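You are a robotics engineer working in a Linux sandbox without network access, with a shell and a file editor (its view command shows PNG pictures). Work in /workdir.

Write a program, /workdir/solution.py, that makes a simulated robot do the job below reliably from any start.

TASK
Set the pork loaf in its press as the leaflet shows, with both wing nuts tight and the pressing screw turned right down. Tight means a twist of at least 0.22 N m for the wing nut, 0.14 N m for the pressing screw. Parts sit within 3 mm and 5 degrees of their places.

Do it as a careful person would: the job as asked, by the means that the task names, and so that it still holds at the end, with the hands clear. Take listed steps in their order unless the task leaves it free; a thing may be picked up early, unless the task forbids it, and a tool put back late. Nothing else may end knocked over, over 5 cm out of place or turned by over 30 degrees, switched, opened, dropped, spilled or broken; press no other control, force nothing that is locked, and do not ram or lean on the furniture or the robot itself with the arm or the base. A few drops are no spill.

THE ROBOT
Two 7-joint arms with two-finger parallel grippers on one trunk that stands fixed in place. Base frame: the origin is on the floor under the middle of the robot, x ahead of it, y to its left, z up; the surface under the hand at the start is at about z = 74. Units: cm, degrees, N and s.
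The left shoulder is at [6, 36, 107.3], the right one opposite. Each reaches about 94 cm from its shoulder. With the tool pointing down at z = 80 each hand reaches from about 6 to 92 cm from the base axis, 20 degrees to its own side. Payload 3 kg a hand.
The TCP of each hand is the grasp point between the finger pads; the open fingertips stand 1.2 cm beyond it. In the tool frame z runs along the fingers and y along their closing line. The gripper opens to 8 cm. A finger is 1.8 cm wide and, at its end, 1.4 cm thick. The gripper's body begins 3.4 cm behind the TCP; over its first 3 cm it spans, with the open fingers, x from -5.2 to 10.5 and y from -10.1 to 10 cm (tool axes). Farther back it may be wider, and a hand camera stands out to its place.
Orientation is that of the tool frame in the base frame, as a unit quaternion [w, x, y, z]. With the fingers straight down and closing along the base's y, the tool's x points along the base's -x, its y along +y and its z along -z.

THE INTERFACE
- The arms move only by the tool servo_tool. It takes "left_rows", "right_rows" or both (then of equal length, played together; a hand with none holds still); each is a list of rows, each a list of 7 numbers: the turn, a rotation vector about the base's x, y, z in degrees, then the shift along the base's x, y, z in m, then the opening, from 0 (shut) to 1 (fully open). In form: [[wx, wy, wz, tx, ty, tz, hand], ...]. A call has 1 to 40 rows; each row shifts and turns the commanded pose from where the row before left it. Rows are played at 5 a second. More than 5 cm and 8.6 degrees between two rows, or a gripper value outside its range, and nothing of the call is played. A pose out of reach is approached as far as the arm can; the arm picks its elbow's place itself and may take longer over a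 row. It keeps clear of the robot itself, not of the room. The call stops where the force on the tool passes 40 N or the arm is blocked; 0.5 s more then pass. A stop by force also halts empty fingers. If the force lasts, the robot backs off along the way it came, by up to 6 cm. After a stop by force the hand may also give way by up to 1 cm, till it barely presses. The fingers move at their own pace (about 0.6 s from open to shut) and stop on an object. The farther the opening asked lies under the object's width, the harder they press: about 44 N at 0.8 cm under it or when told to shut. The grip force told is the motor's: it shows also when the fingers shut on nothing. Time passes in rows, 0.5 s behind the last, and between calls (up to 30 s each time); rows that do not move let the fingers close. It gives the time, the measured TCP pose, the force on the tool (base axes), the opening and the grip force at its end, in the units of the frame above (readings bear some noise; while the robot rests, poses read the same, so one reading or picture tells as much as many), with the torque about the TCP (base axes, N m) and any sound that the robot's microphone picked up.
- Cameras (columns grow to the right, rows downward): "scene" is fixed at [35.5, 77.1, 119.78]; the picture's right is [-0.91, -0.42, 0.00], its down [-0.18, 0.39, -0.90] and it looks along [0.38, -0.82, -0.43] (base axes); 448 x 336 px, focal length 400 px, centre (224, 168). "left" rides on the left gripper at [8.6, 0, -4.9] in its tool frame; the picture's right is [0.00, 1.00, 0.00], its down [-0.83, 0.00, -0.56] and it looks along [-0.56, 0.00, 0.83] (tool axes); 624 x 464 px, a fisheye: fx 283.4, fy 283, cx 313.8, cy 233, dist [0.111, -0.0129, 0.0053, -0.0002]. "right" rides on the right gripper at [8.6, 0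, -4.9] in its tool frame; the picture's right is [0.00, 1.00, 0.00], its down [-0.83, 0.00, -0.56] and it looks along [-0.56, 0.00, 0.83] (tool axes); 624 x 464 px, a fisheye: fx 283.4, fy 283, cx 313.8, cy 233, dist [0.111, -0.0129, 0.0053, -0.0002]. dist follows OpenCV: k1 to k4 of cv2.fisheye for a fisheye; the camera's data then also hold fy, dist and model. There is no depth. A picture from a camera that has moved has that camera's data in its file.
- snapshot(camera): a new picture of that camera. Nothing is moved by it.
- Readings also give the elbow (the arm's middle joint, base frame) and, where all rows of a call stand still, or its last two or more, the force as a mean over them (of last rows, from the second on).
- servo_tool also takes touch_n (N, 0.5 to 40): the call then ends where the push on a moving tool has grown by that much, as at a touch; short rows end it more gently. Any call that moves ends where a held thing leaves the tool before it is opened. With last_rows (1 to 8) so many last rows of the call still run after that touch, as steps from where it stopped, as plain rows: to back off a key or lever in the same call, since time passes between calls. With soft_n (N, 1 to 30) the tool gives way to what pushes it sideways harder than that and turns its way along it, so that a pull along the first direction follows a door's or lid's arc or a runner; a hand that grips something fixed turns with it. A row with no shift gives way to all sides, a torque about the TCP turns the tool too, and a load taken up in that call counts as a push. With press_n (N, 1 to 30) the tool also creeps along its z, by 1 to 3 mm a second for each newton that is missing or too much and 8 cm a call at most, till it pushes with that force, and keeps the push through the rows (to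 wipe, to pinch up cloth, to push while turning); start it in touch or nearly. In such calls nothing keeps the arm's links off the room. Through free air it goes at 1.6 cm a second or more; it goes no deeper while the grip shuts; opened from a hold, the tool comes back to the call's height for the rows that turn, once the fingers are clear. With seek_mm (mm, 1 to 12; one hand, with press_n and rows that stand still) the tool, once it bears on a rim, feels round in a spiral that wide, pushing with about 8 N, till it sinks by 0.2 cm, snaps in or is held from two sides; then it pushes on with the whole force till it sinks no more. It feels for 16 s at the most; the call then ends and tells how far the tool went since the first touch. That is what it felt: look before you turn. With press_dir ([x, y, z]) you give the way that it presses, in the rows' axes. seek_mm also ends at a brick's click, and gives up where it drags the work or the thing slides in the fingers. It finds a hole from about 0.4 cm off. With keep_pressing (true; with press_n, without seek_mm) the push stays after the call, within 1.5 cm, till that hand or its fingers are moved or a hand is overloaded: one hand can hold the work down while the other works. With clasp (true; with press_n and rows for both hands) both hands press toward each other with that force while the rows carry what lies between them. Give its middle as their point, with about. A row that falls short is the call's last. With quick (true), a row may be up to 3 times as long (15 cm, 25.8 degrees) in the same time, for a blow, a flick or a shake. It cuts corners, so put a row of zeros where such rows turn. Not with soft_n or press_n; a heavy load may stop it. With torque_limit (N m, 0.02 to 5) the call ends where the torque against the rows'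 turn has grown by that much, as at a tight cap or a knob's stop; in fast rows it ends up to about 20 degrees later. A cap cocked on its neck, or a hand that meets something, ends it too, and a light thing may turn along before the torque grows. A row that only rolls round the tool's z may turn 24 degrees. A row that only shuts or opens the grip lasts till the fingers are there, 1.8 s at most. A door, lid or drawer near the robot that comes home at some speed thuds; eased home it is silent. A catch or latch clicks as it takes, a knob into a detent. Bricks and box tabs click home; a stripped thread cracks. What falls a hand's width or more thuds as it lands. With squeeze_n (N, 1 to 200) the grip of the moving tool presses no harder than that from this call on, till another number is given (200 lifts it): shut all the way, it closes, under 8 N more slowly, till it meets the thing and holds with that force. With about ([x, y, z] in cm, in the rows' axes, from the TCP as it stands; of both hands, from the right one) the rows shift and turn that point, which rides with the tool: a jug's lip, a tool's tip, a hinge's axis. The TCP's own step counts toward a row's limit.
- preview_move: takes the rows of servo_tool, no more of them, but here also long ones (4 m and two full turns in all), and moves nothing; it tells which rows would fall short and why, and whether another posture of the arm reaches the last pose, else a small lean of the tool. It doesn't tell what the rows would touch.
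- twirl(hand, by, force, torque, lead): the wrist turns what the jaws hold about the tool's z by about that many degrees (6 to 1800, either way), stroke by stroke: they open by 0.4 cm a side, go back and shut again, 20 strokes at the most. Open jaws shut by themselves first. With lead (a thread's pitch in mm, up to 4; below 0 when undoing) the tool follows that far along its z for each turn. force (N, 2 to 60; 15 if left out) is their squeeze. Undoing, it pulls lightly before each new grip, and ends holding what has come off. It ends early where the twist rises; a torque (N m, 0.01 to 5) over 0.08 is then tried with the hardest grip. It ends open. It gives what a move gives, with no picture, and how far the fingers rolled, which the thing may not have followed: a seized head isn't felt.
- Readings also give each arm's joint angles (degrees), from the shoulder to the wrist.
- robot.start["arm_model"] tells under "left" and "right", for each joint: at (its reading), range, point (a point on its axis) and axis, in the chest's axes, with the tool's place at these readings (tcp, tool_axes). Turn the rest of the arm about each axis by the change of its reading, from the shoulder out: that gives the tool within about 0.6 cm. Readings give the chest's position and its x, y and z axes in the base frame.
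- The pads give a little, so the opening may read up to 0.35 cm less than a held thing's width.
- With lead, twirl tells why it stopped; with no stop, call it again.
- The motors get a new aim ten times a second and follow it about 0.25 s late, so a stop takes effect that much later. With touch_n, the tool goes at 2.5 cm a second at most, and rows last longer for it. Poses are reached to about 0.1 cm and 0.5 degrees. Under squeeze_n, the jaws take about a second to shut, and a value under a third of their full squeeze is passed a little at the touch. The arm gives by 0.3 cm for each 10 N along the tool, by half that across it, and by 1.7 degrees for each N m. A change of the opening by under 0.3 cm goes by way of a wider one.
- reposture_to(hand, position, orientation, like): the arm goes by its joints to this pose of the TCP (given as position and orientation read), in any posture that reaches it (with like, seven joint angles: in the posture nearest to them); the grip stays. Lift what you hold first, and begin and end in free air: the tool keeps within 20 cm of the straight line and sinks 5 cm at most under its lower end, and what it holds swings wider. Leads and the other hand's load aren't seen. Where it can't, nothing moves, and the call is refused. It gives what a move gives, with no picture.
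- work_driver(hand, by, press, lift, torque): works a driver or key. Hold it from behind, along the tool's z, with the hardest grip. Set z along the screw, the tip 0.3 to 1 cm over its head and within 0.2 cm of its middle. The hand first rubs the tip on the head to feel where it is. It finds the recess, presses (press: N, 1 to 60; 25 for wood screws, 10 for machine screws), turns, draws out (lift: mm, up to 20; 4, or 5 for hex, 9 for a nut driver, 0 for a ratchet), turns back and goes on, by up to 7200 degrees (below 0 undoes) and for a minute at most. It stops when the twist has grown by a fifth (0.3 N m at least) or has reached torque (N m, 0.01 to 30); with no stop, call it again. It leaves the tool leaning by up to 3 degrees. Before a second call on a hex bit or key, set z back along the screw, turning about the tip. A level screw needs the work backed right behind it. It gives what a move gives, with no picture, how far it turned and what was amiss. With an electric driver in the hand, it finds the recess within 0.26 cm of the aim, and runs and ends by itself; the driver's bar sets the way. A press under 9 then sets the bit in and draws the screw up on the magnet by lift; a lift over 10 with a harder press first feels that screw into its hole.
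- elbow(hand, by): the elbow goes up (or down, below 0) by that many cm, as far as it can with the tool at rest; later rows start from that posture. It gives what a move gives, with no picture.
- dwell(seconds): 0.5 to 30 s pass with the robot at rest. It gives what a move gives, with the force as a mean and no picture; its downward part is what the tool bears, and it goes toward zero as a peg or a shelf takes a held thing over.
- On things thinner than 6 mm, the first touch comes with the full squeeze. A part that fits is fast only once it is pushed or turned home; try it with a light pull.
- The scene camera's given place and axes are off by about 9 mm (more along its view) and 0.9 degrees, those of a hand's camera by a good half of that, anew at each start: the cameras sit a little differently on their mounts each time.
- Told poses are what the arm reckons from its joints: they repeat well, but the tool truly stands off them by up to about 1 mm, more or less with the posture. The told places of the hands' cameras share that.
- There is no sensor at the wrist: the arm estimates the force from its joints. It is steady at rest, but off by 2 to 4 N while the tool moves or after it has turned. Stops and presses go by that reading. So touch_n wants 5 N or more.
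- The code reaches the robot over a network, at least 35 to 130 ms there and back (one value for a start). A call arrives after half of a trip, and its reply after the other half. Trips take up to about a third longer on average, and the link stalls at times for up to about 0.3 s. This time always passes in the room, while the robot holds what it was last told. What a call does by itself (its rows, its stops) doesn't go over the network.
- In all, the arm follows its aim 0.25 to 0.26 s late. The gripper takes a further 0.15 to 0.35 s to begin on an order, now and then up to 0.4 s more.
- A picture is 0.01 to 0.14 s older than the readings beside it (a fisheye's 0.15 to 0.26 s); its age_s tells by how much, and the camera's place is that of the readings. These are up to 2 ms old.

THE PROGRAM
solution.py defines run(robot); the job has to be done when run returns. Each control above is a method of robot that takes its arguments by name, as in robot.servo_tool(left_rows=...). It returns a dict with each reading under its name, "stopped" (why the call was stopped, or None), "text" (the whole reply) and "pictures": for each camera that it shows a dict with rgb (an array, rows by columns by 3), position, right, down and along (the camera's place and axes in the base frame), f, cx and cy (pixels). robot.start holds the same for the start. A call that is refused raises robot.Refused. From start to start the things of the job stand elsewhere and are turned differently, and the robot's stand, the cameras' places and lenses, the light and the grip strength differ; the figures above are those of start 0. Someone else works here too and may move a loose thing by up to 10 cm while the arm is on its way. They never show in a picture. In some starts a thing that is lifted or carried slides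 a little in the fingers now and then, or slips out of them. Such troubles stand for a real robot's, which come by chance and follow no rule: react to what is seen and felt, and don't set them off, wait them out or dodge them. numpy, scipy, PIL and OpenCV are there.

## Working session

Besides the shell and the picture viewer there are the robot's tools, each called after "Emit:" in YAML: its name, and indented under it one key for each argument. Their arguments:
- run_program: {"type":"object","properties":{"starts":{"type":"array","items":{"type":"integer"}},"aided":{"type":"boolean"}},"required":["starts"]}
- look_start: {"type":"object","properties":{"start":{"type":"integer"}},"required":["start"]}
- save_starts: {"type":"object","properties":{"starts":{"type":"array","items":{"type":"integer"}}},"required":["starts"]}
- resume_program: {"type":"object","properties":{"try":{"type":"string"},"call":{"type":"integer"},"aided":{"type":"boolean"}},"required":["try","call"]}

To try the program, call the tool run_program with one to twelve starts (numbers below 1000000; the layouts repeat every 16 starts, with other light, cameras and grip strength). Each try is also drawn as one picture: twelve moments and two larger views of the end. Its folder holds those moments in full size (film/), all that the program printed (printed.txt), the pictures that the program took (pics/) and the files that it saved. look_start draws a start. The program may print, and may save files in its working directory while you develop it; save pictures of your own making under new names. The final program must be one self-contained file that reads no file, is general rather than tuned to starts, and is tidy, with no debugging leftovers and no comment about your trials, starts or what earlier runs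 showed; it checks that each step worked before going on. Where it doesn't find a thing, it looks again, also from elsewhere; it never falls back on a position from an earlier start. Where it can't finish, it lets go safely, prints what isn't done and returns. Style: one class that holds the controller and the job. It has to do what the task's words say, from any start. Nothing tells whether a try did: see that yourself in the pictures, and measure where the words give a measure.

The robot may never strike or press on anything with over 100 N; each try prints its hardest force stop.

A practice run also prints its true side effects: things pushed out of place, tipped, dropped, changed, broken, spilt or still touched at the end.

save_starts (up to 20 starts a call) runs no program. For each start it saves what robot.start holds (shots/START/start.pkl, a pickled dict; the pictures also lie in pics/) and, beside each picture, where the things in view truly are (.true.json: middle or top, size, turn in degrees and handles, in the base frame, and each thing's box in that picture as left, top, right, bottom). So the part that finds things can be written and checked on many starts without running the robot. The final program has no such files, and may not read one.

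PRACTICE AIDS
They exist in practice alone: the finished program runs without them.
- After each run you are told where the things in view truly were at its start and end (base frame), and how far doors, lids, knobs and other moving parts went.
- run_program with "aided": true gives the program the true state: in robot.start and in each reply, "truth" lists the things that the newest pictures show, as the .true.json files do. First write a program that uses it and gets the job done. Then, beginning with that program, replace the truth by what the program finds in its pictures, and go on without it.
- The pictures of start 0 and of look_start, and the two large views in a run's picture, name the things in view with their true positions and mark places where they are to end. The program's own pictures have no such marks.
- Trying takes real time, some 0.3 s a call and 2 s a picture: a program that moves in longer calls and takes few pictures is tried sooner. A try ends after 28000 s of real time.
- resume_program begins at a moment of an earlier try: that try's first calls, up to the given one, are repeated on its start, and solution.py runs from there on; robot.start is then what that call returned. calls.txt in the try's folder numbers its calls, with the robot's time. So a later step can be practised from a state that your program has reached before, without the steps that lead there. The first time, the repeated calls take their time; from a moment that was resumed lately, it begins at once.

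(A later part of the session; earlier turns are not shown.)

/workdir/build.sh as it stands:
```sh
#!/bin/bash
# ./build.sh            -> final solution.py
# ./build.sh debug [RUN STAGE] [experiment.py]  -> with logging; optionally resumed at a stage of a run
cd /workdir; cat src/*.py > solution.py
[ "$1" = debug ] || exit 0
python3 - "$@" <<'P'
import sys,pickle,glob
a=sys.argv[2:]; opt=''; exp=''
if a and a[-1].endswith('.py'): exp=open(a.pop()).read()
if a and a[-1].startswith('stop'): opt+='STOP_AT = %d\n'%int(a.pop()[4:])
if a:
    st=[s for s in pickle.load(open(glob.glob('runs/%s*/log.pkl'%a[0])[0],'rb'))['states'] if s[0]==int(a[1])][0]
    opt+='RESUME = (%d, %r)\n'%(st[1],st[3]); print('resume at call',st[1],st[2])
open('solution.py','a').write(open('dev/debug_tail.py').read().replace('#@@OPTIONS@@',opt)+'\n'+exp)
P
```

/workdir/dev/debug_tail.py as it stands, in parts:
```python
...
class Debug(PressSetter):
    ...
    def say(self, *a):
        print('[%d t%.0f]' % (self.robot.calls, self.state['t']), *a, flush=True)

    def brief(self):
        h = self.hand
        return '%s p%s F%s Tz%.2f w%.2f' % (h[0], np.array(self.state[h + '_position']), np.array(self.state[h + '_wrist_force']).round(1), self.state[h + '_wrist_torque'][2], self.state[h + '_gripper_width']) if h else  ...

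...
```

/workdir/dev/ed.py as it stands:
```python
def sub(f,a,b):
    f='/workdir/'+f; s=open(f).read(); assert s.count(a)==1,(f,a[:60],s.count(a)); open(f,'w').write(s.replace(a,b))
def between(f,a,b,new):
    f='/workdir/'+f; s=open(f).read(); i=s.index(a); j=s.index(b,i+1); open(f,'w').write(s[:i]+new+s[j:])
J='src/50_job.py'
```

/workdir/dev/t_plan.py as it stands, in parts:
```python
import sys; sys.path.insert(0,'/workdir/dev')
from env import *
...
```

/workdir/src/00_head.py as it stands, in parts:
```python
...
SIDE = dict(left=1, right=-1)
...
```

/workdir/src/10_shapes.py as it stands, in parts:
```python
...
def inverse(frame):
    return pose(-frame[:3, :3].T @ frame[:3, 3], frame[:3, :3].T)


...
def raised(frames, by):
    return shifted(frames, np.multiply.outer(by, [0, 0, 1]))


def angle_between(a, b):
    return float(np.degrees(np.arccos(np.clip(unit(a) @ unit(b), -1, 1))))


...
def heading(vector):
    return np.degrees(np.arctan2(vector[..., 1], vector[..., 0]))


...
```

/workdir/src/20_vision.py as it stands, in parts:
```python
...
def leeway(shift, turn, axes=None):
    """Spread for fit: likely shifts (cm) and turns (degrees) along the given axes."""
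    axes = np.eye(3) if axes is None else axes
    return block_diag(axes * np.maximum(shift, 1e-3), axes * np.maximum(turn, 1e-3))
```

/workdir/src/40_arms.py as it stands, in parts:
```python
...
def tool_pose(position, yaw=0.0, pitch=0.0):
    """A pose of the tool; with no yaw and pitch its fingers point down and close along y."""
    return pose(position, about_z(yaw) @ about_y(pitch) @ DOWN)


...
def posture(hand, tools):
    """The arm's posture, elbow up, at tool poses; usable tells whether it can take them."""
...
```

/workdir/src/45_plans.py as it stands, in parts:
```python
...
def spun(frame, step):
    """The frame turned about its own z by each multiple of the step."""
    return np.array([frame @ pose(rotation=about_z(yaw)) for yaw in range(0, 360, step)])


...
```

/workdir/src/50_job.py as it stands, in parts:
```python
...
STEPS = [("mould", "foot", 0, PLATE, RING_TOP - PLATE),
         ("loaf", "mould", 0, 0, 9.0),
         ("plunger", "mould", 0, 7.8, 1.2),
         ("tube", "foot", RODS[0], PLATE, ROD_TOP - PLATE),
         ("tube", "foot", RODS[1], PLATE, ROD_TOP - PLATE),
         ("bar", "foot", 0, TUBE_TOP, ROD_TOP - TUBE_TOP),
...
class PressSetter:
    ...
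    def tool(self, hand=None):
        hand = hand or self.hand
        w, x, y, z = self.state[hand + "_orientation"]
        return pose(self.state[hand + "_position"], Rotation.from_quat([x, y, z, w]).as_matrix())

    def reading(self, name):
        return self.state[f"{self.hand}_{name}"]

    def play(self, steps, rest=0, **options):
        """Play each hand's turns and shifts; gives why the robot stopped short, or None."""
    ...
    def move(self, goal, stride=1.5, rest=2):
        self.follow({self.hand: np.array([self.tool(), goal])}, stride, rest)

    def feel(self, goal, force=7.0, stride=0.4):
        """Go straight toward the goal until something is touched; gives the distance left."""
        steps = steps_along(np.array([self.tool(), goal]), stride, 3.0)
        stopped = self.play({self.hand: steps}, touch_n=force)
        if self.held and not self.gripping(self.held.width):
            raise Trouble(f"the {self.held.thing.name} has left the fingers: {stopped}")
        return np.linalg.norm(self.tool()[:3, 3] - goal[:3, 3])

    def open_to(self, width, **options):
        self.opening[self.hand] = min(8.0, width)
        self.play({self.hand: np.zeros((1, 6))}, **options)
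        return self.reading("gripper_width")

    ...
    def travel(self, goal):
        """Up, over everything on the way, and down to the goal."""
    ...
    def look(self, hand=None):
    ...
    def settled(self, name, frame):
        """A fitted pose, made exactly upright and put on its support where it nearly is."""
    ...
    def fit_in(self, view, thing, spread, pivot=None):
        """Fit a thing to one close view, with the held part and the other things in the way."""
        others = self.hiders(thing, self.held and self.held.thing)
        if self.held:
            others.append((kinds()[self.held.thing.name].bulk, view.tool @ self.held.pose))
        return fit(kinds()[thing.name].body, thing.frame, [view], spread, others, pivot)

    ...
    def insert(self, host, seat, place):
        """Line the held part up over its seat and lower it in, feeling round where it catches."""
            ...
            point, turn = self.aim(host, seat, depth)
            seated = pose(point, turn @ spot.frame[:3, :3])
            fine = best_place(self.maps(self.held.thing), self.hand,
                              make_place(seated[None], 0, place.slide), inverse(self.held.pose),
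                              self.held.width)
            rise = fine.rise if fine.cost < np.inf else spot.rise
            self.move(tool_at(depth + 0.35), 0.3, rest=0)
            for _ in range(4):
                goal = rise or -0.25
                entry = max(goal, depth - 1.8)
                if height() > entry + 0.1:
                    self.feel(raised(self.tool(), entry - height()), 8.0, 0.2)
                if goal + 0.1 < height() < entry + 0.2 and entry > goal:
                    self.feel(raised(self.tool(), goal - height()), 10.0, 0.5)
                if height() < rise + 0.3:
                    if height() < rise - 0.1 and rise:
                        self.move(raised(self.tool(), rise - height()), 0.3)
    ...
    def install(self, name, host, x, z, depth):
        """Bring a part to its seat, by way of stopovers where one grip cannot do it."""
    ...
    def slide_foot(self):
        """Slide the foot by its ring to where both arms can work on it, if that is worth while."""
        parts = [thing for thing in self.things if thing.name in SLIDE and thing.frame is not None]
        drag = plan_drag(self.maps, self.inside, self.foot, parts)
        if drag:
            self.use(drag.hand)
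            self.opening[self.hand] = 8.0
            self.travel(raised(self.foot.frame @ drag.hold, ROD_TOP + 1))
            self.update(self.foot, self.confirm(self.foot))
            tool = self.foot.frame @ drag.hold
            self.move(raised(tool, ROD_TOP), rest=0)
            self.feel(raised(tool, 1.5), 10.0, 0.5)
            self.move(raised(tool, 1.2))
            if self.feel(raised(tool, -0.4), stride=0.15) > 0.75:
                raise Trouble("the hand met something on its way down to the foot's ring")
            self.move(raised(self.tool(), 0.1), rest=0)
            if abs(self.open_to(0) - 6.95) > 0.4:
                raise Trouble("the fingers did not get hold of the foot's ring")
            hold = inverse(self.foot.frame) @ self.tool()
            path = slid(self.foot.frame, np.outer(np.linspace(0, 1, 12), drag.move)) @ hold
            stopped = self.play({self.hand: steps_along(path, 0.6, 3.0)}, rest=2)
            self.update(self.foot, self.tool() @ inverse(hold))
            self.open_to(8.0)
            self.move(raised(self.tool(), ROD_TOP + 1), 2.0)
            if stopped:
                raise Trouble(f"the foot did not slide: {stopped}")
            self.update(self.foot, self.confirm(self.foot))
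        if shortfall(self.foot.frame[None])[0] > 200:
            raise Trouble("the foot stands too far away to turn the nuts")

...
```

```bash
cd /workdir && cat > dev/brief.sh <<'E'
#!/bin/bash
# essentials of a run's log
for d in /workdir/runs/$1*; do echo "### $(basename $d)"; grep -v "^      fit\|Traceback\|^  File\|^    [a-z~(]\|^SystemExit\|^$" $d/printed.txt | grep -E "${2:-trouble|not found|pick |seek|stopped|end,|Error|not done}" | sed 's/stopped in row \([0-9]*\) ([a-z]* hand)/row\1/; s/the force on the tool changed.*/touch/; s/it sank and bears.*/sank/; s/; the commanded.*//; s/, .press_dir.: \[0, 0, -1\]//' | cut -c1-${3:-170}; done
E
chmod +x dev/brief.sh; dev/brief.sh 010; ./build.sh debug 010_start3 9 dev/x_thread.py
```

```text
### 010_start3
[22 t26]  pick mould left cost 0.0 lean 0 grip [0.  0.  7.3] 5.76 skew 0 final True
[35 t80]    play {'touch_n': 8.0} l p[63.81 -1.25 82.86] F[-0.9  1.2 -2.7] Tz0.21 w5.65 row6: touch
[36 t94]    play {'press_n': 9, 'seek_mm': 3} l p[63.87 -1.17 82.43] F[-0.7  2.  -4.1] Tz-0.06 w5.65 row1: sank
[37 t95]    play {'touch_n': 8.0} l p[63.87 -1.17 82.44] F[-1.1 -0.6 -2.8] Tz0.07 w5.65 row4: touch
[40 t99]  pick loaf left cost 1.5 lean 0 grip [0. 0. 7.] 4.84 skew 0 final True
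[56 t128]  pick plunger left cost 0.0 lean 0 grip [0.   0.   2.75] 1.8 skew 0 final True
[71 t151]  pick tube left cost 0.3 lean 0 grip [ 0.  0. 11.] 1.78 skew 0 final True
[84 t181]    play {'press_n': 9, 'seek_mm': 3} l p[63.87 -8.21 90.74] F[ 0.   0.8 -0.9] Tz-0.09 w1.64  
[88 t187]  pick tube left cost 0.3 lean 0 grip [ 0.  0. 11.] 1.78 skew 0 final True
[100 t204]    play {'touch_n': 8.0} l p[ 63.37   5.53 100.9 ] F[ 0.5  1.7 -0.7] Tz-0.16 w1.66 row5: touch
[101 t216]    play {'press_n': 9, 'seek_mm': 3} l p[63.39  5.8  92.9 ] F[-0.7  0.6 -0.2] Tz0.01 w1.64  
[105 t223]  pick bar right cost 0.7 lean 8 grip [0.  0.  1.4] 2.8 skew 0 final True
[118 t247]    play {'touch_n': 8.0} r p[63.65 -1.25 91.38] F[0.1 1.2 0.7] Tz-0.10 w2.75 row5: touch
[119 t250]    play {'press_n': 9, 'seek_mm': 3} r p[63.67 -1.08 88.61] F[-3.6  0.6  0.5] Tz0.14 w2.75 row1: sank
[123 t255] end, cpu 39
### 010_start9
[30 t72]    play {} r p[74.47 -3.03 76.46] F[-0.2 -0.4  0.6] Tz-0.11 w8.00 row1: the force on the tool passed its limit at 40 N (the readings are from after the 
trouble: the fingers did not get hold of the foot's ring
[61 t125]    play {'touch_n': 7.0} r p[74.34 -2.98 76.43] F[ 0.  -0.6  1.4] Tz0.08 w8.00 row12: touch
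[67 t134]  pick mould left cost 0.4 lean 0 grip [0.  0.  7.3] 5.76 skew 0 final True
[80 t157]    play {'touch_n': 8.0} l p[70.72 -2.2  82.46] F[ 1.5  1.1 -0.9] Tz0.04 w5.71 row8: touch
[83 t161]  pick loaf left cost 1.5 lean 0 grip [0. 0. 7.] 4.84 skew 0 final True
[90 t175]    play {} l p[70.93  5.93 98.9 ] F[ 3.   1.9 -2. ] Tz-0.05 w0.00 row15: the held thing left the tool
trouble: the arm was stopped: row15: the held thing left the tool
[115 t208]  pick loaf left cost 1.8 lean 0 grip [0. 0. 7.] 4.84 skew 0 final True
[132 t243]  pick plunger left cost 0.0 lean 0 grip [0.   0.   2.75] 1.8 skew 0 final True
[147 t265]  pick tube right cost 1.4 lean 0 grip [ 0.  0. 11.] 1.78 skew 0 final True
[161 t300]    play {'press_n': 9, 'seek_mm': 3} r p[70.12 -9.15 91.07] F[-0.8 -0.2 -1.3] Tz0.04 w1.63  
[165 t306]  pick tube left cost 0.3 lean 0 grip [ 0.  0. 11.] 1.78 skew 0 final True
[179 t340]    play {'press_n': 9, 'seek_mm': 3} l p[71.24  4.75 90.96] F[ 0.  -0.3 -1.3] Tz0.00 w1.63  
[183 t346]  pick bar right cost 0.0 lean 3 grip [0.  0.  1.4] 2.8 skew 0 final True
[200 t377] end, cpu 50
resume at call 123 install nut
```

```bash
cd /workdir && sed -n 3,22p runs/010_start9/printed.txt | cut -c1-420
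```

```text
[22 t26] == stage 2 slide_foot
      fit#0 v14 foot 0.74 d[-0.03  0.11 -0.07] r[-0.   0.1  0.1]
      fit#1 v14 mould 0.87 d[0.02 0.06 0.17] r[0.  0.1 0.5]
[26 t66]    play {'touch_n': 10.0} r p[74.39 -2.97 78.04] F[ 1.2  0.3 -0.4] Tz0.00 w8.00  
[28 t70]    play {'touch_n': 7.0} r p[74.48 -2.96 76.43] F[-1.5 -2.9  3.5] Tz-0.09 w8.00  
[30 t72]    play {} r p[74.47 -3.03 76.46] F[-0.2 -0.4  0.6] Tz-0.11 w8.00 stopped in row 1 (right hand): the force on the tool passed its limit at 40 N (the readings are from after the 
trouble: the fingers did not get hold of the foot's ring
[55 t106] survey 4s table 74.02 boa[71.9 26.1 74.6] boa[ 69.3 -34.4  74.6] lea[102.3  -3.4  87.3] foo[74.4 -3.1 82. ] bar[ 70.6 -47.   76. ]T2 loa[71.9 36.  78.7] tub[78.3 15.9 80.8] tub[66.3 15.4 80.8] nut[ 60.6 -43.6  76. ] nut[ 66.6 -27.3  76. ] scr[ 57.2 -21.1  77.8] plu[56.7 17.3 75.5] mou[61.5 -4.  78.5] rac[ 69.9 -33.6  76.1]
      fit#2 v29 foot 0.72 d[-0.07  0.12 -0.06] r[-0.   0.1  0.4]
      fit#3 v29 mould 0.89 d[-0.02  0.07  0.17] r[0.  0.1 0.2]
[59 t120]    play {'touch_n': 10.0} r p[74.32 -2.93 78.01] F[-1.4  1.7 -0.3] Tz0.01 w8.00  
[61 t125]    play {'touch_n': 7.0} r p[74.34 -2.98 76.43] F[ 0.  -0.6  1.4] Tz0.08 w8.00 stopped in row 12 (right hand): the force on the tool changed by as much as was asked; the commanded pose now  
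[63 t127]    play {} r p[74.38 -3.04 76.52] F[ 2.2 -0.5  0.1] Tz-0.06 w7.08  
[64 t130]    play {} r p[70.58 -2.32 76.54] F[ 4.5 -4.4  0.1] Tz0.26 w7.06  
      fit#4 v30 foot 0.75 d[ 0.12  0.14 -0.05] r[ 0.   0.2 -1.1]
      fit#5 v30 mould 0.80 d[-0.04  0.14  0.15] r[ 0.4  0.2 -0. ]
[67 t134] == stage 3 install mould
[67 t134]  pick mould left cost 0.4 lean 0 grip [0.  0.  7.3] 5.76 skew 0 final True
      fit#6 v31 mould 0.82 d[0.07 0.03 0.1 ] r[-0.1 -0.1 -0.3]
[72 t146]    play {'touch_n': 7.0} l p[61.47 -3.94 81.26] F[-1.  -1.2 -0.7] Tz-0.09 w7.30  
```

Emit:
resume_program:
  try: "010_start3"
  call: 123

```text
start 3: the program ran to its end; ended at 550 s after 278 calls; force stops 0; side effects: none; picture: runs/011_start3/film.png
truly, at the start (base frame, cm): press foot middle [63.6, -1.2, 82.0], turned -87.0 degrees; steel mould middle [79.9, 26.3, 79.3], turned -35.0 degrees; wrapped pork loaf middle [82.8, 40.5, 78.7], turned -155.0 degrees; press plunger middle [62.4, 33.6, 76.3], turned -147.0 degrees; cross bar middle [55.4, -33.8, 75.1], turned 126.0 degrees; spacer tube middle [66.2, 17.9, 80.8], turned -86.0 degrees; spacer tube middle [78.2, 18.7, 80.8], turned -86.0 degrees; wing nut middle [69.6, -34.1, 75.9], turned -154.0 degrees; wing nut middle [68.0, -47.7, 75.9], turned -102.0 degrees; pressing screw middle [54.7, -19.8, 77.0], turned 168.0 degrees; bamboo board middle [70.4, -33.9, 75.7], turned -80.0 degrees; bamboo board middle [71.5, 28.8, 75.9], turned -86.0 degrees
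truly, at the end (base frame, cm): press foot middle [63.6, -1.2, 82.0], turned -87.0 degrees; steel mould middle [63.6, -1.2, 79.7], turned -22.0 degrees; wrapped pork loaf middle [63.4, -1.2, 79.1], turned -156.0 degrees; press plunger middle [63.6, -1.2, 84.5], turned -146.0 degrees; cross bar middle [63.6, -1.2, 87.8], turned -87.0 degrees; spacer tube middle [63.3, 5.7, 81.2], turned -101.0 degrees; spacer tube middle [63.9, -8.3, 81.2], turned -100.0 degrees; wing nut middle [69.6, -34.1, 75.9], turned -154.0 degrees; wing nut middle [63.9, -8.2, 90.3], turned -113.0 degrees; pressing screw middle [54.7, -19.8, 77.0], turned 168.0 degrees; bamboo board middle [70.4, -33.9, 75.7], turned -80.0 degrees; leaflet middle [97.9, -4.7, 87.3], turned -92.0 degrees; bamboo board middle [71.5, 28.8, 75.9], turned -86.0 degrees
 None
[386 t536]    play {} r p[63.91 -8.14 90.79] F[0.  0.4 0.3] Tz0.00 w1.62  
[387 t537]    play {'torque_limit': 0.12} r p[63.91 -8.14 90.79] F[0. 0. 0.] Tz-0.05 w1.62  
[387 t537] turn 67 yaw 93.6->93.6 J7 -209 r p[63.91 -8.14 90.79] F[0. 0. 0.] Tz-0.05 w1.62 mean None
[389 t539] turn 180 yaw 93.6->93.6 J7 -209 r p[63.92 -8.14 90.79] F[0.  0.1 0.4] Tz-0.04 w5.22 mean None
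[390 t540]    play {} r p[63.92 -8.14 90.79] F[-0.1 -0.3  0.3] Tz-0.07 w1.62  
[391 t541]    play {'torque_limit': 0.12} r p[63.92 -8.14 90.79] F[-0.1 -0.1  0.2] Tz-0.05 w1.62  
[391 t541] turn 67 yaw 93.6->93.6 J7 -208 r p[63.92 -8.14 90.79] F[-0.1 -0.1  0.2] Tz-0.05 w1.62 mean None
[393 t543] turn 180 yaw 93.6->93.6 J7 -208 r p[63.91 -8.14 90.79] F[0.2 0.  0.4] Tz-0.03 w5.22 mean None
[394 t544]    play {} r p[63.92 -8.14 90.79] F[ 0.1 -0.1  0.3] Tz-0.01 w1.62  
[395 t545]    play {'torque_limit': 0.12} r p[63.92 -8.14 90.79] F[-0.2  0.   0.1] Tz-0.04 w1.62  
[395 t545] turn 67 yaw 93.5->93.5 J7 -208 r p[63.92 -8.14 90.79] F[-0.2  0.   0.1] Tz-0.04 w1.62 mean None
[397 t547] turn 180 yaw 93.8->93.8 J7 -209 r p[63.92 -8.14 90.79] F[-0.2  0.2  0.2] Tz0.04 w5.22 mean None
      fit#23 v18 nut 0.25 d[ 0.07 -0.04  0.33] r[-0.  -0.3  1.7]
[398 t547] seen [63.99 -8.17 89.27]
      fit#24 v19 nut 0.26 d[ 0.08 -0.12  0.28] r[-0.3 -0.1  4.6]
[400 t549] final [64.   -8.25 89.22]
[400 t549]  pick nut right cost 0.5 lean 0 grip [0.   0.   1.85] 4.15 skew 0 final True
Traceback (most recent call last):
  File "solution.py", line 1773, in run
    (EXPERIMENT if 'EXPERIMENT' in globals() else Debug.run)(job)
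    ~~~~~~~~~~~~~~~~~~~~~~~~~~~~~~~~~~~~~~~~~~~~~~~~~~~~~~~~^^^^^
  File "solution.py", line 1790, in EXPERIMENT
    thing = job.install(*step)
  File "solution.py", line 1576, in install
    self.pick(thing, carry)
    ~~~~~~~~~^^^^^^^^^^^^^^
  File "solution.py", line 1738, in pick
    super().pick(thing, carry)
    ~~~~~~~~~~~~^^^^^^^^^^^^^^
  File "solution.py", line 1442, in pick
    self.travel(self.withdraw(carry.tool, height))
    ~~~~~~~~~~~^^^^^^^^^^^^^^^^^^^^^^^^^^^^^^^^^^^
  File "solution.py", line 1221, in travel
    self.follow({self.hand: np.array([start, *path, goal])}, 3.0 if self.held else 4.0)
    ~~~~~~~~~~~^^^^^^^^^^^^^^^^^^^^^^^^^^^^^^^^^^^^^^^^^^^^^^^^^^^^^^^^^^^^^^^^^^^^^^^^
  File "solution.py", line 1187, in follow
    raise Trouble(f"the {hand} arm did not get where it was sent")
<run_path>.Trouble: the right arm did not get where it was sent

[401 t550] end, cpu 4
```

```bash
cd /workdir; head -42 runs/011_start3/printed.txt | cut -c1-200
```

```text
[123 t255]  pick nut right cost 0.0 lean 0 grip [0.   0.   1.85] 4.15 skew 0 final True
      fit#0 v0 nut 0.63 d[0.09 0.09 0.02] r[-0.  -0.1  0.9]
      fit#1 v0 nut 0.66 d[0.06 0.12 0.1 ] r[ 1.1 -0.3  0.6]
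[127 t264]    play {'touch_n': 7.0} r p[ 68.09 -47.7   76.54] F[-1.8  0.   0.3] Tz0.06 w5.65  
[128 t265]    play {} r p[ 68.09 -47.69  76.52] F[-1.5 -0.1  0.4] Tz0.02 w4.05  
[129 t267]  picked r p[ 68.12 -47.61  80.54] F[-1.2 -0.2 -1. ] Tz-0.08 w4.05
      fit#2 v1 nut 0.62 d[-0.08 -0.07  0.09] r[ 0.1 -0.6  0.5]
      fit#3 v1 nut 0.64 d[-0.09 -0.16  0.16] r[-0.  -1.2  0.1]
      fit#4 v1 foot 0.71 d[-0.01  0.25 -0.13] r[-0.1  0.2 -0. ]
[131 t272]    aim [63.93 -7.98 89.09] hold [0.07 0.05 1.75] part [-0.07 -0.43  3.87] lean 0.7
      fit#5 v2 nut 0.66 d[ 0.   -0.08  0.03] r[-0.1 -0.2 -0.1]
      fit#6 v2 nut 0.67 d[-0.   -0.11  0.05] r[-0.1 -0.5 -0.2]
      fit#7 v2 foot 0.68 d[-0.01  0.3  -0.02] r[ 0.1  0.2 -0.1]
[133 t274]    aim [63.93 -8.   89.16] hold [0.14 0.02 1.73] part [ 0.02 -0.05  1.58] lean 0.4
[135 t277]    play {'touch_n': 8.0} r p[64.04 -7.87 91.7 ] F[ 0.4  0.3 -0.4] Tz0.10 w4.05 stopped in row 6 (right hand): the force on the tool changed by as much as was asked; the commanded pose now l
[136 t282]    play {'press_n': 9, 'seek_mm': 3, 'press_dir': [0, 0, -1]} r p[63.97 -8.11 90.83] F[ 2.3  0.4 -1. ] Tz-0.04 w4.05 stopped in row 1 (right hand): it sank and bears again, or is held from 
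[137 t283]    play {'touch_n': 8.0} r p[63.97 -8.1  90.82] F[-1.  -0.6  3.8] Tz0.02 w4.05  
      fit#8 v3 nut 0.70 d[ 0.02 -0.    0.03] r[-0.  -0.3 -1.5]
[140 t286] released [63.89 -8.22 89.13] lean 0.5936830331083687
[142 t291]    play {'touch_n': 7.0} r p[63.92 -8.28 90.99] F[-0.5 -1.1  0.7] Tz-0.01 w5.15  
[143 t292]    play {} r p[63.93 -8.29 91.  ] F[-0.8 -0.9  1. ] Tz0.00 w4.05  
[144 t294]    play {'press_n': 4, 'torque_limit': 0.12} r p[63.85 -8.17 90.96] F[1.5 3.8 4.1] Tz-0.21 w4.05  
[144 t294] turn -91 yaw -109.1->160.1 J7 45 r p[63.85 -8.17 90.96] F[1.5 3.8 4.1] Tz-0.21 w4.05 mean None
[146 t298] turn 180 yaw 160.1->-19.7 J7 -122 r p[63.87 -8.23 90.85] F[-1.3 -1.9 -0.1] Tz0.00 w5.26 mean None
[147 t300]    play {} r p[63.89 -8.18 90.87] F[-1.6  1.  -0.2] Tz0.01 w4.05  
[148 t301]    play {'press_n': 4, 'torque_limit': 0.12} r p[63.89 -8.17 90.87] F[-1.2 -0.8  0.4] Tz-0.04 w4.05 stopped in row 2 (right hand): the torque grew by the amount asked; the commanded pose is
[148 t301] turn -180 yaw -19.7->-30.3 J7 -112 r p[63.89 -8.17 90.87] F[-1.2 -0.8  0.4] Tz-0.04 w4.05 mean None
[149 t302]    play {} r p[63.89 -8.16 90.87] F[-0.4 -1.8 -0.1] Tz-0.04 w4.05  
[149 t302] turn 0 yaw -30.3->-30.4 J7 -112 r p[63.89 -8.16 90.87] F[-0.4 -1.8 -0.1] Tz-0.04 w4.05 mean [-0.58, -1.37, 0.0]
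[151 t306] turn 180 yaw -30.4->94.0 J7 -209 r p[63.9  -8.23 90.84] F[-0.3  0.4 -0.1] Tz0.00 w5.15 mean None
[152 t308]    play {} r p[63.94 -8.2  90.84] F[2.2 0.7 0.4] Tz-0.02 w1.66  
[153 t309]    play {'press_n': 4, 'torque_limit': 0.12} r p[63.94 -8.2  90.84] F[2.6 1.  0.4] Tz-0.03 w1.66  
[153 t309] turn 67 yaw 93.9->93.8 J7 -209 r p[63.94 -8.2  90.84] F[2.6 1.  0.4] Tz-0.03 w1.66 mean None
[155 t311] turn 180 yaw 93.9->93.8 J7 -209 r p[63.91 -8.15 90.84] F[-0.4  0.4  0.2] Tz0.08 w5.17 mean None
[156 t312]    play {} r p[63.93 -8.16 90.85] F[ 0.8 -0.1  0.2] Tz0.02 w1.66  
[157 t313]    play {'torque_limit': 0.12} r p[63.93 -8.16 90.85] F[ 1.4 -0.2  0.2] Tz-0.05 w1.66  
[157 t313] turn 67 yaw 93.8->93.8 J7 -209 r p[63.93 -8.16 90.85] F[ 1.4 -0.2  0.2] Tz-0.05 w1.66 mean None
[159 t315] turn 180 yaw 93.8->93.8 J7 -209 r p[63.93 -8.16 90.84] F[-0.4 -0.2  0.3] Tz-0.01 w5.26 mean None
      fit#9 v4 nut 0.24 d[ 0.08 -0.06  0.23] r[-0.1  0.1  1.7]
[160 t315] seen [64.01 -8.22 89.22]
[161 t317]    play {} r p[63.93 -8.16 90.84] F[-0.3 -0.1  0.2] Tz-0.04 w1.66  
[162 t318]    play {'torque_limit': 0.12} r p[63.93 -8.17 90.84] F[ 0.1 -0.2  0. ] Tz-0.03 w1.66  
```

```bash
cd /workdir
python3 - <<'E'
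import sys; sys.path.insert(0,'/workdir/dev')
from ed import *
sub(J,'''            if self.feel(raised(tool, -0.4), stride=0.15) > 0.75:''','''            if self.feel(raised(tool, -1.0), stride=0.15) > 1.3:''')
sub(J,'self.move(raised(self.tool(), 0.1), rest=0)','self.move(raised(self.tool(), 0.17), rest=1)')
sub(J,'goal = rise or -0.25','goal = rise or -0.7')
E
cat > dev/x_thread.py <<'E'
def EXPERIMENT(job):
    def T(): return job.reading('wrist_torque')[2]
    def yaw(): return heading(job.tool()[:3, 0])
    def J7(): return job.reading('joint angles')[6]
    def turn(deg, step=22.5, dz=0, **o):
        n = max(1, int(np.ceil(abs(deg) / step - 1e-6))); y = yaw()
        r = job.play({job.hand: np.tile([0, 0, deg / n, 0, 0, dz / n / 100], (n, 1))}, **o)
        job.say('TURN %.0f yaw %.1f->%.1f J7 %.0f' % (deg, y, yaw(), J7()), job.brief(), 'STOP' if r else '')
        return r
    for step, zgrip, gy, wid, limit in ((STEPS[6], 1.85, 90, 4.15, 0.5), (STEPS[7], 1.85, 90, 4.15, 1.3), (STEPS[8], 5.4, 0, 1.4, 1.0)):
        job.check_seated = lambda *a: None
        thing = job.install(*step)
        view = job.look(); f = job.fit_in(view, thing, leeway([.15, .15, .3], [1, 1, 4])); thing.frame = job.settled(thing.name, f.frame)
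        job.say('released', thing.frame[:3, 3], 'lean', angle_between(f.frame[:3, 2], [0, 0, 1]))
        tools = spun(thing.frame, 180) @ tool_pose((0, 0, zgrip), gy)
        end = 45 if job.hand == 'right' else -135
        way = -SIDE[job.hand] * (end - posture(job.hand, tools).twist)
        k = np.argmin(abs(way - 100)); job.opening[job.hand] = 6.0 if gy == 0 else 5.2
        job.travel(raised(tools[k], 3.5)); job.feel(tools[k]); amount = way[k]
        for n in range(45):
            w = job.open_to(0)
            r = turn(-amount, 15, press_n=4, torque_limit=0.5) if n < 2 else turn(-amount, 15, dz=-0.0625, torque_limit=0.5)
            if r:
                turn(0, rest=3)
                for i in range(40):
                    turn(-2, rest=2)
                    if abs(T()) > limit + .15 or abs(J7() + 45) > 150: break
                turn(0, rest=5)
                job.open_to(6 if gy == 0 else 5.2); turn(0, rest=3)
                break
            job.open_to(6 if gy == 0 else 5.2); turn(180, rest=1)
            amount = 180
            if n % 4 == 3:
                thing.frame = job.tool() @ inverse(tool_pose((0, 0, zgrip), gy)); f = job.fit_in(job.look(), thing, leeway([.1, .1, .25], [1, 1, 4])); job.say('seen', f.frame[:3, 3])
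        thing.frame = job.tool() @ inverse(tool_pose((0, 0, zgrip), gy))
        job.move(raised(job.tool(), 4.5)); f = job.fit_in(job.look(), thing, leeway([.1, .1, .25], [1, 1, 4])); job.say('final', f.frame[:3, 3])
        thing.frame = f.frame
E
./build.sh debug 010_start3 9 dev/x_thread.py
```

```text
resume at call 123 install nut
```

Emit:
resume_program:
  try: "010_start3"
  call: 123

```text
start 3: the program ran to its end; ended at 878 s after 358 calls; force stops 0; side effects: gio screw is still touched; picture: runs/012_start3/film.png
truly, at the start (base frame, cm): press foot middle [63.6, -1.2, 82.0], turned -87.0 degrees; steel mould middle [79.9, 26.3, 79.3], turned -35.0 degrees; wrapped pork loaf middle [82.8, 40.5, 78.7], turned -155.0 degrees; press plunger middle [62.4, 33.6, 76.3], turned -147.0 degrees; cross bar middle [55.4, -33.8, 75.1], turned 126.0 degrees; spacer tube middle [66.2, 17.9, 80.8], turned -86.0 degrees; spacer tube middle [78.2, 18.7, 80.8], turned -86.0 degrees; wing nut middle [69.6, -34.1, 75.9], turned -154.0 degrees; wing nut middle [68.0, -47.7, 75.9], turned -102.0 degrees; pressing screw middle [54.7, -19.8, 77.0], turned 168.0 degrees; bamboo board middle [70.4, -33.9, 75.7], turned -80.0 degrees; bamboo board middle [71.5, 28.8, 75.9], turned -86.0 degrees
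truly, at the end (base frame, cm): press foot middle [71.7, 2.2, 82.0], turned -126.0 degrees; steel mould middle [71.8, 2.2, 79.7], turned -64.0 degrees; press plunger middle [71.7, 2.3, 84.5], turned 160.0 degrees; cross bar middle [71.7, 2.1, 87.8], turned -127.0 degrees; spacer tube middle [75.9, 7.8, 81.2], turned -138.0 degrees; spacer tube middle [67.5, -3.5, 81.2], turned -132.0 degrees; wing nut middle [75.9, 7.8, 89.8], turned 90.0 degrees; wing nut middle [67.6, -3.5, 89.7], turned 21.0 degrees; pressing screw middle [63.5, -1.7, 94.4], turned -108.0 degrees; leaflet middle [97.9, -4.7, 87.3], turned -92.0 degrees; bamboo board middle [70.4, -33.9, 75.7], turned -80.0 degrees; bamboo board middle [71.5, 32.1, 75.9], turned -87.0 degrees
64 t854] TURN -2 yaw 165.2->162.9 J7 53 r p[63.67  6.02 86.03] F[1.2 2.6 2.9] Tz-0.25 w0.00 
[465 t855]    play {} r p[63.64  6.09 86.02] F[1.4 3.  2.9] Tz-0.19 w0.00  
[465 t855] TURN -2 yaw 162.9->161.2 J7 55 r p[63.64  6.09 86.02] F[1.4 3.  2.9] Tz-0.19 w0.00 
[466 t856]    play {} r p[63.65  6.08 86.02] F[0.9 2.3 2.1] Tz-0.28 w0.00  
[466 t856] TURN -2 yaw 161.2->158.8 J7 57 r p[63.65  6.08 86.02] F[0.9 2.3 2.1] Tz-0.28 w0.00 
[467 t857]    play {} r p[63.65  6.07 86.01] F[1.1 2.8 1.5] Tz-0.11 w0.00  
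[467 t857] TURN -2 yaw 158.8->157.0 J7 58 r p[63.65  6.07 86.01] F[1.1 2.8 1.5] Tz-0.11 w0.00 
[468 t858]    play {} r p[63.66  6.07 86.01] F[1.5 2.  1.6] Tz-0.29 w0.00  
[468 t858] TURN -2 yaw 157.0->154.8 J7 60 r p[63.66  6.07 86.01] F[1.5 2.  1.6] Tz-0.29 w0.00 
[469 t860]    play {} r p[63.66  6.07 86.01] F[1.4 2.1 1.6] Tz-0.27 w0.00  
[469 t860] TURN 0 yaw 154.8->154.8 J7 60 r p[63.66  6.07 86.01] F[1.4 2.1 1.6] Tz-0.27 w0.00 
[471 t862] TURN 0 yaw 154.8->154.8 J7 60 r p[63.66  6.06 86.01] F[1.4 2.1 1.3] Tz-0.21 w5.18 
      fit#30 v21 nut 0.23 d[ 0.06 -0.02  0.18] r[ 0.  -0.   3.7]
[473 t864] final [63.72  6.04 84.34]
[473 t864]  pick screw right cost 0.1 lean 0 grip [0.  0.  5.2] 1.4 skew 0 final True
      fit#31 v22 screw 0.67 d[ 0.1   0.1  -0.06] r[-0.1 -0.1  0.7]
[477 t871]    play {'touch_n': 7.0} r p[ 54.81 -19.8   79.04] F[1.1 1.1 0.2] Tz0.01 w2.90  
[478 t872]    play {} r p[ 54.81 -19.8   79.05] F[1.1 1.4 0. ] Tz0.00 w1.64  
[479 t874]  picked r p[ 54.77 -19.82  83.09] F[ 1.5  1.5 -1.8] Tz-0.02 w1.64
      fit#32 v23 screw 0.64 d[-0.14 -0.06  0.06] r[1.1 0.2 0.1]
      fit#33 v23 screw 0.64 d[-0.15 -0.07  0.08] r[1.2 0.2 0.2]
      fit#34 v23 bar 0.09 d[-0.22  0.1   0.  ] r[-0.   0.   0.1]
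Traceback (most recent call last):
  File "solution.py", line 1773, in run
    (EXPERIMENT if 'EXPERIMENT' in globals() else Debug.run)(job)
    ~~~~~~~~~~~~~~~~~~~~~~~~~~~~~~~~~~~~~~~~~~~~~~~~~~~~~~~~^^^^^
  File "solution.py", line 1791, in EXPERIMENT
    thing = job.install(*step)
  File "solution.py", line 1582, in install
    spot = self.insert(host, seat, place)
  File "solution.py", line 1509, in insert
    point, turn = self.aim(host, seat, depth)
                  ~~~~~~~~^^^^^^^^^^^^^^^^^^^
  File "solution.py", line 1742, in aim
    r = super().aim(host, seat, depth)
  File "solution.py", line 1500, in aim
    raise Trouble(f"the {host.name} is not seen where it was")
<run_path>.Trouble: the bar is not seen where it was

[481 t878] end, cpu 6
```

```bash
cd /workdir && grep -E "TURN|seen|final|released|pick|heard|aim|seek" runs/012_start3/printed.txt | grep -v "TURN 180" | cut -c1-130 | head -90
```

```text
[123 t255]  pick nut right cost 0.0 lean 0 grip [0.   0.   1.85] 4.15 skew 0 final True
[129 t267]  picked r p[ 68.2  -47.74  80.56] F[-1.2 -0.3 -1.2] Tz-0.08 w4.05
[131 t272]    aim [63.89 -7.95 89.1 ] hold [0.15 0.09 1.79] part [-0.2  -0.4   3.95] lean 0.5
[133 t274]    aim [63.93 -7.95 89.1 ] hold [0.22 0.05 1.75] part [ 0.02 -0.08  1.59] lean 0.6
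[136 t281]    play {'press_n': 9, 'seek_mm': 3, 'press_dir': [0, 0, -1]} r p[63.97 -8.05 90.9 ] F[ 2.3 -0.1 -1. ] Tz0.00 w4.05 sto
[140 t286] released [63.83 -8.23 89.13] lean 0.37361275590992604
[144 t294] TURN -91 yaw -108.6->160.0 J7 45 r p[63.87 -8.18 90.95] F[1.4 3.  4.1] Tz-0.12 w4.05 
[148 t303] TURN -180 yaw -19.6->160.5 J7 45 r p[63.98 -8.22 90.78] F[4.5 1.5 6.2] Tz-0.01 w4.05 
[152 t311] TURN -180 yaw -19.3->160.1 J7 46 r p[63.99 -8.26 90.57] F[5.4 4.2 3. ] Tz-0.23 w4.07 
[156 t320] TURN -180 yaw -19.5->160.1 J7 46 r p[63.93 -8.27 90.35] F[3.1 3.9 2.6] Tz-0.21 w4.07 
[159 t324] seen [63.81 -8.29 88.95]
[161 t329] TURN -180 yaw -19.7->160.2 J7 46 r p[64.   -8.27 90.28] F[4.8 2.4 1.9] Tz-0.22 w4.07 
[165 t337] TURN -180 yaw -19.5->160.2 J7 46 r p[63.98 -8.29 90.17] F[6.1 3.2 4.8] Tz-0.43 w4.07 
[169 t345] TURN -180 yaw -19.6->160.1 J7 46 r p[63.98 -8.29 90.06] F[4.3 2.6 3.5] Tz-0.19 w4.07 
[173 t353] TURN -180 yaw -19.5->160.0 J7 46 r p[63.96 -8.26 89.89] F[5.3 2.6 2.5] Tz-0.14 w4.07 
[176 t357] seen [63.66 -8.37 88.41]
[178 t362] TURN -180 yaw -19.8->160.1 J7 45 r p[63.93 -8.28 89.8 ] F[6.2 3.9 3. ] Tz-0.24 w4.07 
[182 t370] TURN -180 yaw -19.6->160.1 J7 46 r p[63.94 -8.27 89.68] F[5.7 1.2 2.4] Tz-0.11 w4.07 
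[186 t378] TURN -180 yaw -19.5->-118.5 J7 -30 r p[63.86 -7.96 89.62] F[3.1 4.7 0.4] Tz-0.01 w4.07 STOP
[187 t379] TURN 0 yaw -118.5->-118.5 J7 -30 r p[63.86 -7.96 89.62] F[3.8 4.9 0.4] Tz-0.04 w4.07 
[188 t380] TURN -2 yaw -118.5->-120.4 J7 -28 r p[63.87 -7.97 89.62] F[3.7 6.1 0.6] Tz-0.10 w4.07 
[189 t381] TURN -2 yaw -120.4->-122.3 J7 -26 r p[63.88 -7.98 89.62] F[3.7 5.6 0.9] Tz-0.09 w4.07 
[190 t382] TURN -2 yaw -122.3->-124.2 J7 -24 r p[63.89 -7.98 89.62] F[3.9 6.5 0.4] Tz-0.06 w4.07 
[191 t384] TURN -2 yaw -124.2->-126.4 J7 -22 r p[63.9  -7.99 89.62] F[4.1 6.1 0.2] Tz-0.14 w4.07 
[192 t385] TURN -2 yaw -126.4->-128.6 J7 -20 r p[63.9  -8.   89.62] F[6.8 8.1 0.2] Tz-0.12 w4.07 
[193 t386] TURN -2 yaw -128.6->-130.6 J7 -18 r p[63.91 -8.01 89.62] F[7.  7.7 0.6] Tz-0.03 w4.07 
[194 t387] TURN -2 yaw -130.6->-132.4 J7 -17 r p[63.9  -8.04 89.64] F[3.8 6.6 1.3] Tz-0.04 w4.07 
[195 t388] TURN -2 yaw -132.4->-134.5 J7 -15 r p[63.9  -8.06 89.64] F[6.8 7.8 1.2] Tz-0.03 w4.07 
[196 t389] TURN -2 yaw -134.5->-136.2 J7 -13 r p[63.9  -8.06 89.64] F[6.  7.3 2. ] Tz-0.13 w4.07 
[197 t390] TURN -2 yaw -136.2->-138.5 J7 -11 r p[63.91 -8.08 89.64] F[6.4 7.5 1.3] Tz-0.24 w4.07 
[198 t392] TURN -2 yaw -138.5->-140.5 J7 -9 r p[63.92 -8.09 89.64] F[6.4 7.2 1.8] Tz-0.13 w4.07 
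[199 t393] TURN -2 yaw -140.5->-142.5 J7 -8 r p[63.93 -8.08 89.65] F[6.3 7.8 1.9] Tz-0.18 w4.07 
[200 t394] TURN -2 yaw -142.5->-144.6 J7 -6 r p[63.94 -8.09 89.64] F[6.8 8.4 2.2] Tz-0.09 w4.07 
[201 t395] TURN -2 yaw -144.6->-146.6 J7 -4 r p[63.94 -8.11 89.64] F[6.3 7.2 2.1] Tz-0.14 w4.07 
[202 t396] TURN -2 yaw -146.6->-148.6 J7 -2 r p[63.95 -8.12 89.64] F[7.7 4.1 2.3] Tz-0.14 w4.07 
[203 t397] TURN -2 yaw -148.6->-150.6 J7 0 r p[63.94 -8.13 89.65] F[7.7 5.2 1.9] Tz-0.08 w4.07 
[204 t398] TURN -2 yaw -150.6->-152.3 J7 2 r p[63.99 -8.17 89.63] F[6.6 4.3 1.4] Tz-0.16 w4.07 
[205 t400] TURN -2 yaw -152.3->-154.6 J7 4 r p[63.99 -8.19 89.63] F[6.5 4.6 0.6] Tz-0.14 w4.07 
[206 t401] TURN -2 yaw -154.6->-156.5 J7 5 r p[63.98 -8.2  89.63] F[8.3 5.3 0.9] Tz-0.14 w4.07 
[207 t402] TURN -2 yaw -156.5->-158.7 J7 7 r p[63.97 -8.21 89.64] F[9.1 5.6 1.6] Tz-0.18 w4.07 
[208 t403] TURN -2 yaw -158.7->-160.5 J7 9 r p[64.   -8.22 89.63] F[6.9 4.  1.7] Tz-0.16 w4.07 
[209 t404] TURN -2 yaw -160.5->-162.5 J7 11 r p[63.99 -8.21 89.63] F[7.3 3.8 1.5] Tz-0.23 w4.07 
[210 t405] TURN -2 yaw -162.5->-164.6 J7 13 r p[63.99 -8.22 89.63] F[8.2 1.9 2.2] Tz-0.20 w4.07 
[211 t406] TURN -2 yaw -164.6->-166.4 J7 14 r p[64.   -8.23 89.63] F[7.9 1.8 2.5] Tz-0.21 w4.07 
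[212 t408] TURN -2 yaw -166.4->-168.4 J7 16 r p[64.   -8.24 89.63] F[7.4 1.8 2.2] Tz-0.14 w4.07 
[213 t409] TURN -2 yaw -168.4->-170.6 J7 18 r p[64.   -8.26 89.63] F[6.9 2.2 2.2] Tz-0.21 w4.07 
[214 t410] TURN -2 yaw -170.6->-172.5 J7 20 r p[64.   -8.31 89.61] F[7.1 2.2 2.7] Tz-0.16 w4.07 
[215 t411] TURN -2 yaw -172.5->-174.4 J7 22 r p[64.   -8.32 89.61] F[6.6 1.7 3.3] Tz-0.28 w4.07 
[216 t412] TURN -2 yaw -174.4->-176.7 J7 24 r p[64.   -8.34 89.61] F[7.  2.2 3.2] Tz-0.17 w4.07 
[217 t413] TURN -2 yaw -176.7->-178.4 J7 26 r p[64.   -8.35 89.61] F[6.6 2.7 3. ] Tz-0.29 w4.07 
[218 t414] TURN -2 yaw -178.4->179.4 J7 28 r p[64.   -8.36 89.61] F[7.5 1.1 2.5] Tz-0.14 w4.07 
[219 t416] TURN -2 yaw 179.4->177.6 J7 29 r p[63.98 -8.34 89.62] F[6.5 0.7 2. ] Tz-0.11 w4.07 
[220 t417] TURN -2 yaw 177.6->175.4 J7 31 r p[63.97 -8.36 89.62] F[6.4 1.  2.3] Tz-0.15 w4.07 
[221 t418] TURN -2 yaw 175.4->173.2 J7 33 r p[63.96 -8.37 89.62] F[7.3 0.1 2.3] Tz-0.18 w4.07 
[222 t419] TURN -2 yaw 173.2->171.4 J7 35 r p[63.97 -8.38 89.62] F[6.9 0.3 2.8] Tz-0.10 w4.07 
[223 t420] TURN -2 yaw 171.4->169.6 J7 37 r p[63.96 -8.39 89.62] F[6.7 0.2 3.1] Tz-0.15 w4.07 
[224 t422] TURN -2 yaw 169.6->167.4 J7 39 r p[63.98 -8.41 89.64] F[7.3 1.1 3.1] Tz-0.21 w4.07 
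[225 t423] TURN -2 yaw 167.4->165.5 J7 40 r p[63.98 -8.42 89.64] F[7.1 0.8 3.2] Tz-0.26 w4.07 
[226 t424] TURN -2 yaw 165.5->163.7 J7 42 r p[63.97 -8.43 89.64] F[7.5 1.4 3.3] Tz-0.17 w4.07 
[227 t425] TURN -2 yaw 163.7->161.7 J7 44 r p[63.97 -8.44 89.64] F[ 8.  -1.7  2.8] Tz-0.23 w4.07 
[228 t427] TURN 0 yaw 161.7->161.5 J7 44 r p[63.96 -8.44 89.64] F[ 5.  -3.   2.9] Tz-0.17 w4.07 
[230 t430] TURN 0 yaw 161.4->161.5 J7 44 r p[63.96 -8.44 89.64] F[2.9 1.8 2.6] Tz-0.22 w5.17 
[232 t432] final [63.88 -8.4  88.28]
[232 t432]  pick nut right cost 0.5 lean 0 grip [0.   0.   1.85] 4.15 skew 0 final True
[238 t444]  picked r p[ 69.47 -34.13  80.48] F[-2.   0.8 -1.5] Tz0.11 w4.05
[240 t448]    aim [63.61  5.81 89.09] hold [-0.    0.09  1.68] part [-0.57 -0.13  3.98] lean 0.3
[242 t450]    aim [63.43  5.72 89.18] hold [0.05 0.1  1.68] part [0.15 0.07 1.48] lean 0.0
[245 t458]    play {'press_n': 9, 'seek_mm': 3, 'press_dir': [0, 0, -1]} r p[63.7   5.6  90.87] F[-0.4 -0.6 -0.1] Tz-0.04 w4.05 st
[249 t462] released [63.6   5.58 89.18] lean 0.6550800009504606
[253 t470] TURN -88 yaw -101.2->170.6 J7 47 r p[63.59  5.7  91.03] F[0.3 2.7 4.6] Tz-0.03 w4.05 
[257 t478] TURN -180 yaw -9.2->170.7 J7 46 r p[63.75  5.67 90.83] F[3.8 3.4 5.1] Tz-0.10 w4.05 
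[261 t487] TURN -180 yaw -9.2->170.5 J7 47 r p[63.72  5.67 90.56] F[2.5 4.9 0.7] Tz-0.19 w4.07 
[265 t495] TURN -180 yaw -9.2->170.5 J7 46 r p[63.63  5.67 90.43] F[2.1 3.  3.8] Tz-0.14 w4.07 
[268 t499] seen [63.5   5.5  88.87]
[270 t504] TURN -180 yaw -9.3->170.5 J7 47 r p[63.54  5.71 90.3 ] F[1.6 3.3 2.7] Tz-0.19 w4.07 
[274 t512] TURN -180 yaw -9.2->170.4 J7 47 r p[63.52  5.71 90.15] F[-2.1  3.6  1.7] Tz-0.32 w4.05 
[278 t521] TURN -180 yaw -9.3->170.4 J7 46 r p[63.41  5.73 90.04] F[1.6 3.4 3.2] Tz-0.11 w4.05 
[282 t529] TURN -180 yaw -9.2->170.6 J7 46 r p[63.43  5.76 89.97] F[-5.   2.5  3.5] Tz-0.15 w4.07 
[285 t534] seen [63.4   5.61 88.44]
[287 t538] TURN -180 yaw -9.2->170.6 J7 46 r p[63.47  5.8  89.85] F[-5.   3.9  3.4] Tz-0.19 w4.07 
[291 t547] TURN -180 yaw -9.3->170.6 J7 46 r p[63.58  5.81 89.7 ] F[2.3 5.  2.7] Tz-0.27 w4.07 
[295 t556] TURN -180 yaw -9.1->170.7 J7 46 r p[63.45  5.83 89.6 ] F[-0.1  5.1  3.1] Tz-0.20 w4.07 
[299 t564] TURN -180 yaw -9.3->170.7 J7 46 r p[63.48  5.85 89.58] F[-3.5  4.7  5.5] Tz0.09 w0.00 
[302 t568] seen [63.54  5.64 87.19]
[304 t573] TURN -180 yaw -8.8->170.6 J7 46 r p[63.59  5.59 89.33] F[2.1 1.7 4.1] Tz-0.10 w0.00 
[308 t581] TURN -180 yaw -9.5->170.1 J7 46 r p[63.68  5.55 89.13] F[0.9 0.6 0.7] Tz-0.05 w0.00 
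[312 t589] TURN -180 yaw -9.3->170.2 J7 46 r p[63.62  5.57 89.04] F[2.8 0.3 1.6] Tz-0.12 w0.00 
[316 t598] TURN -180 yaw -9.3->170.4 J7 46 r p[63.68  5.58 88.95] F[ 0.9 -0.3  1.3] Tz-0.19 w0.00 
[319 t601] seen [63.7   5.77 86.99]
[321 t606] TURN -180 yaw -9.3->170.4 J7 46 r p[63.63  5.56 88.82] F[ 1.9 -1.7  1.9] Tz-0.31 w0.00 
```

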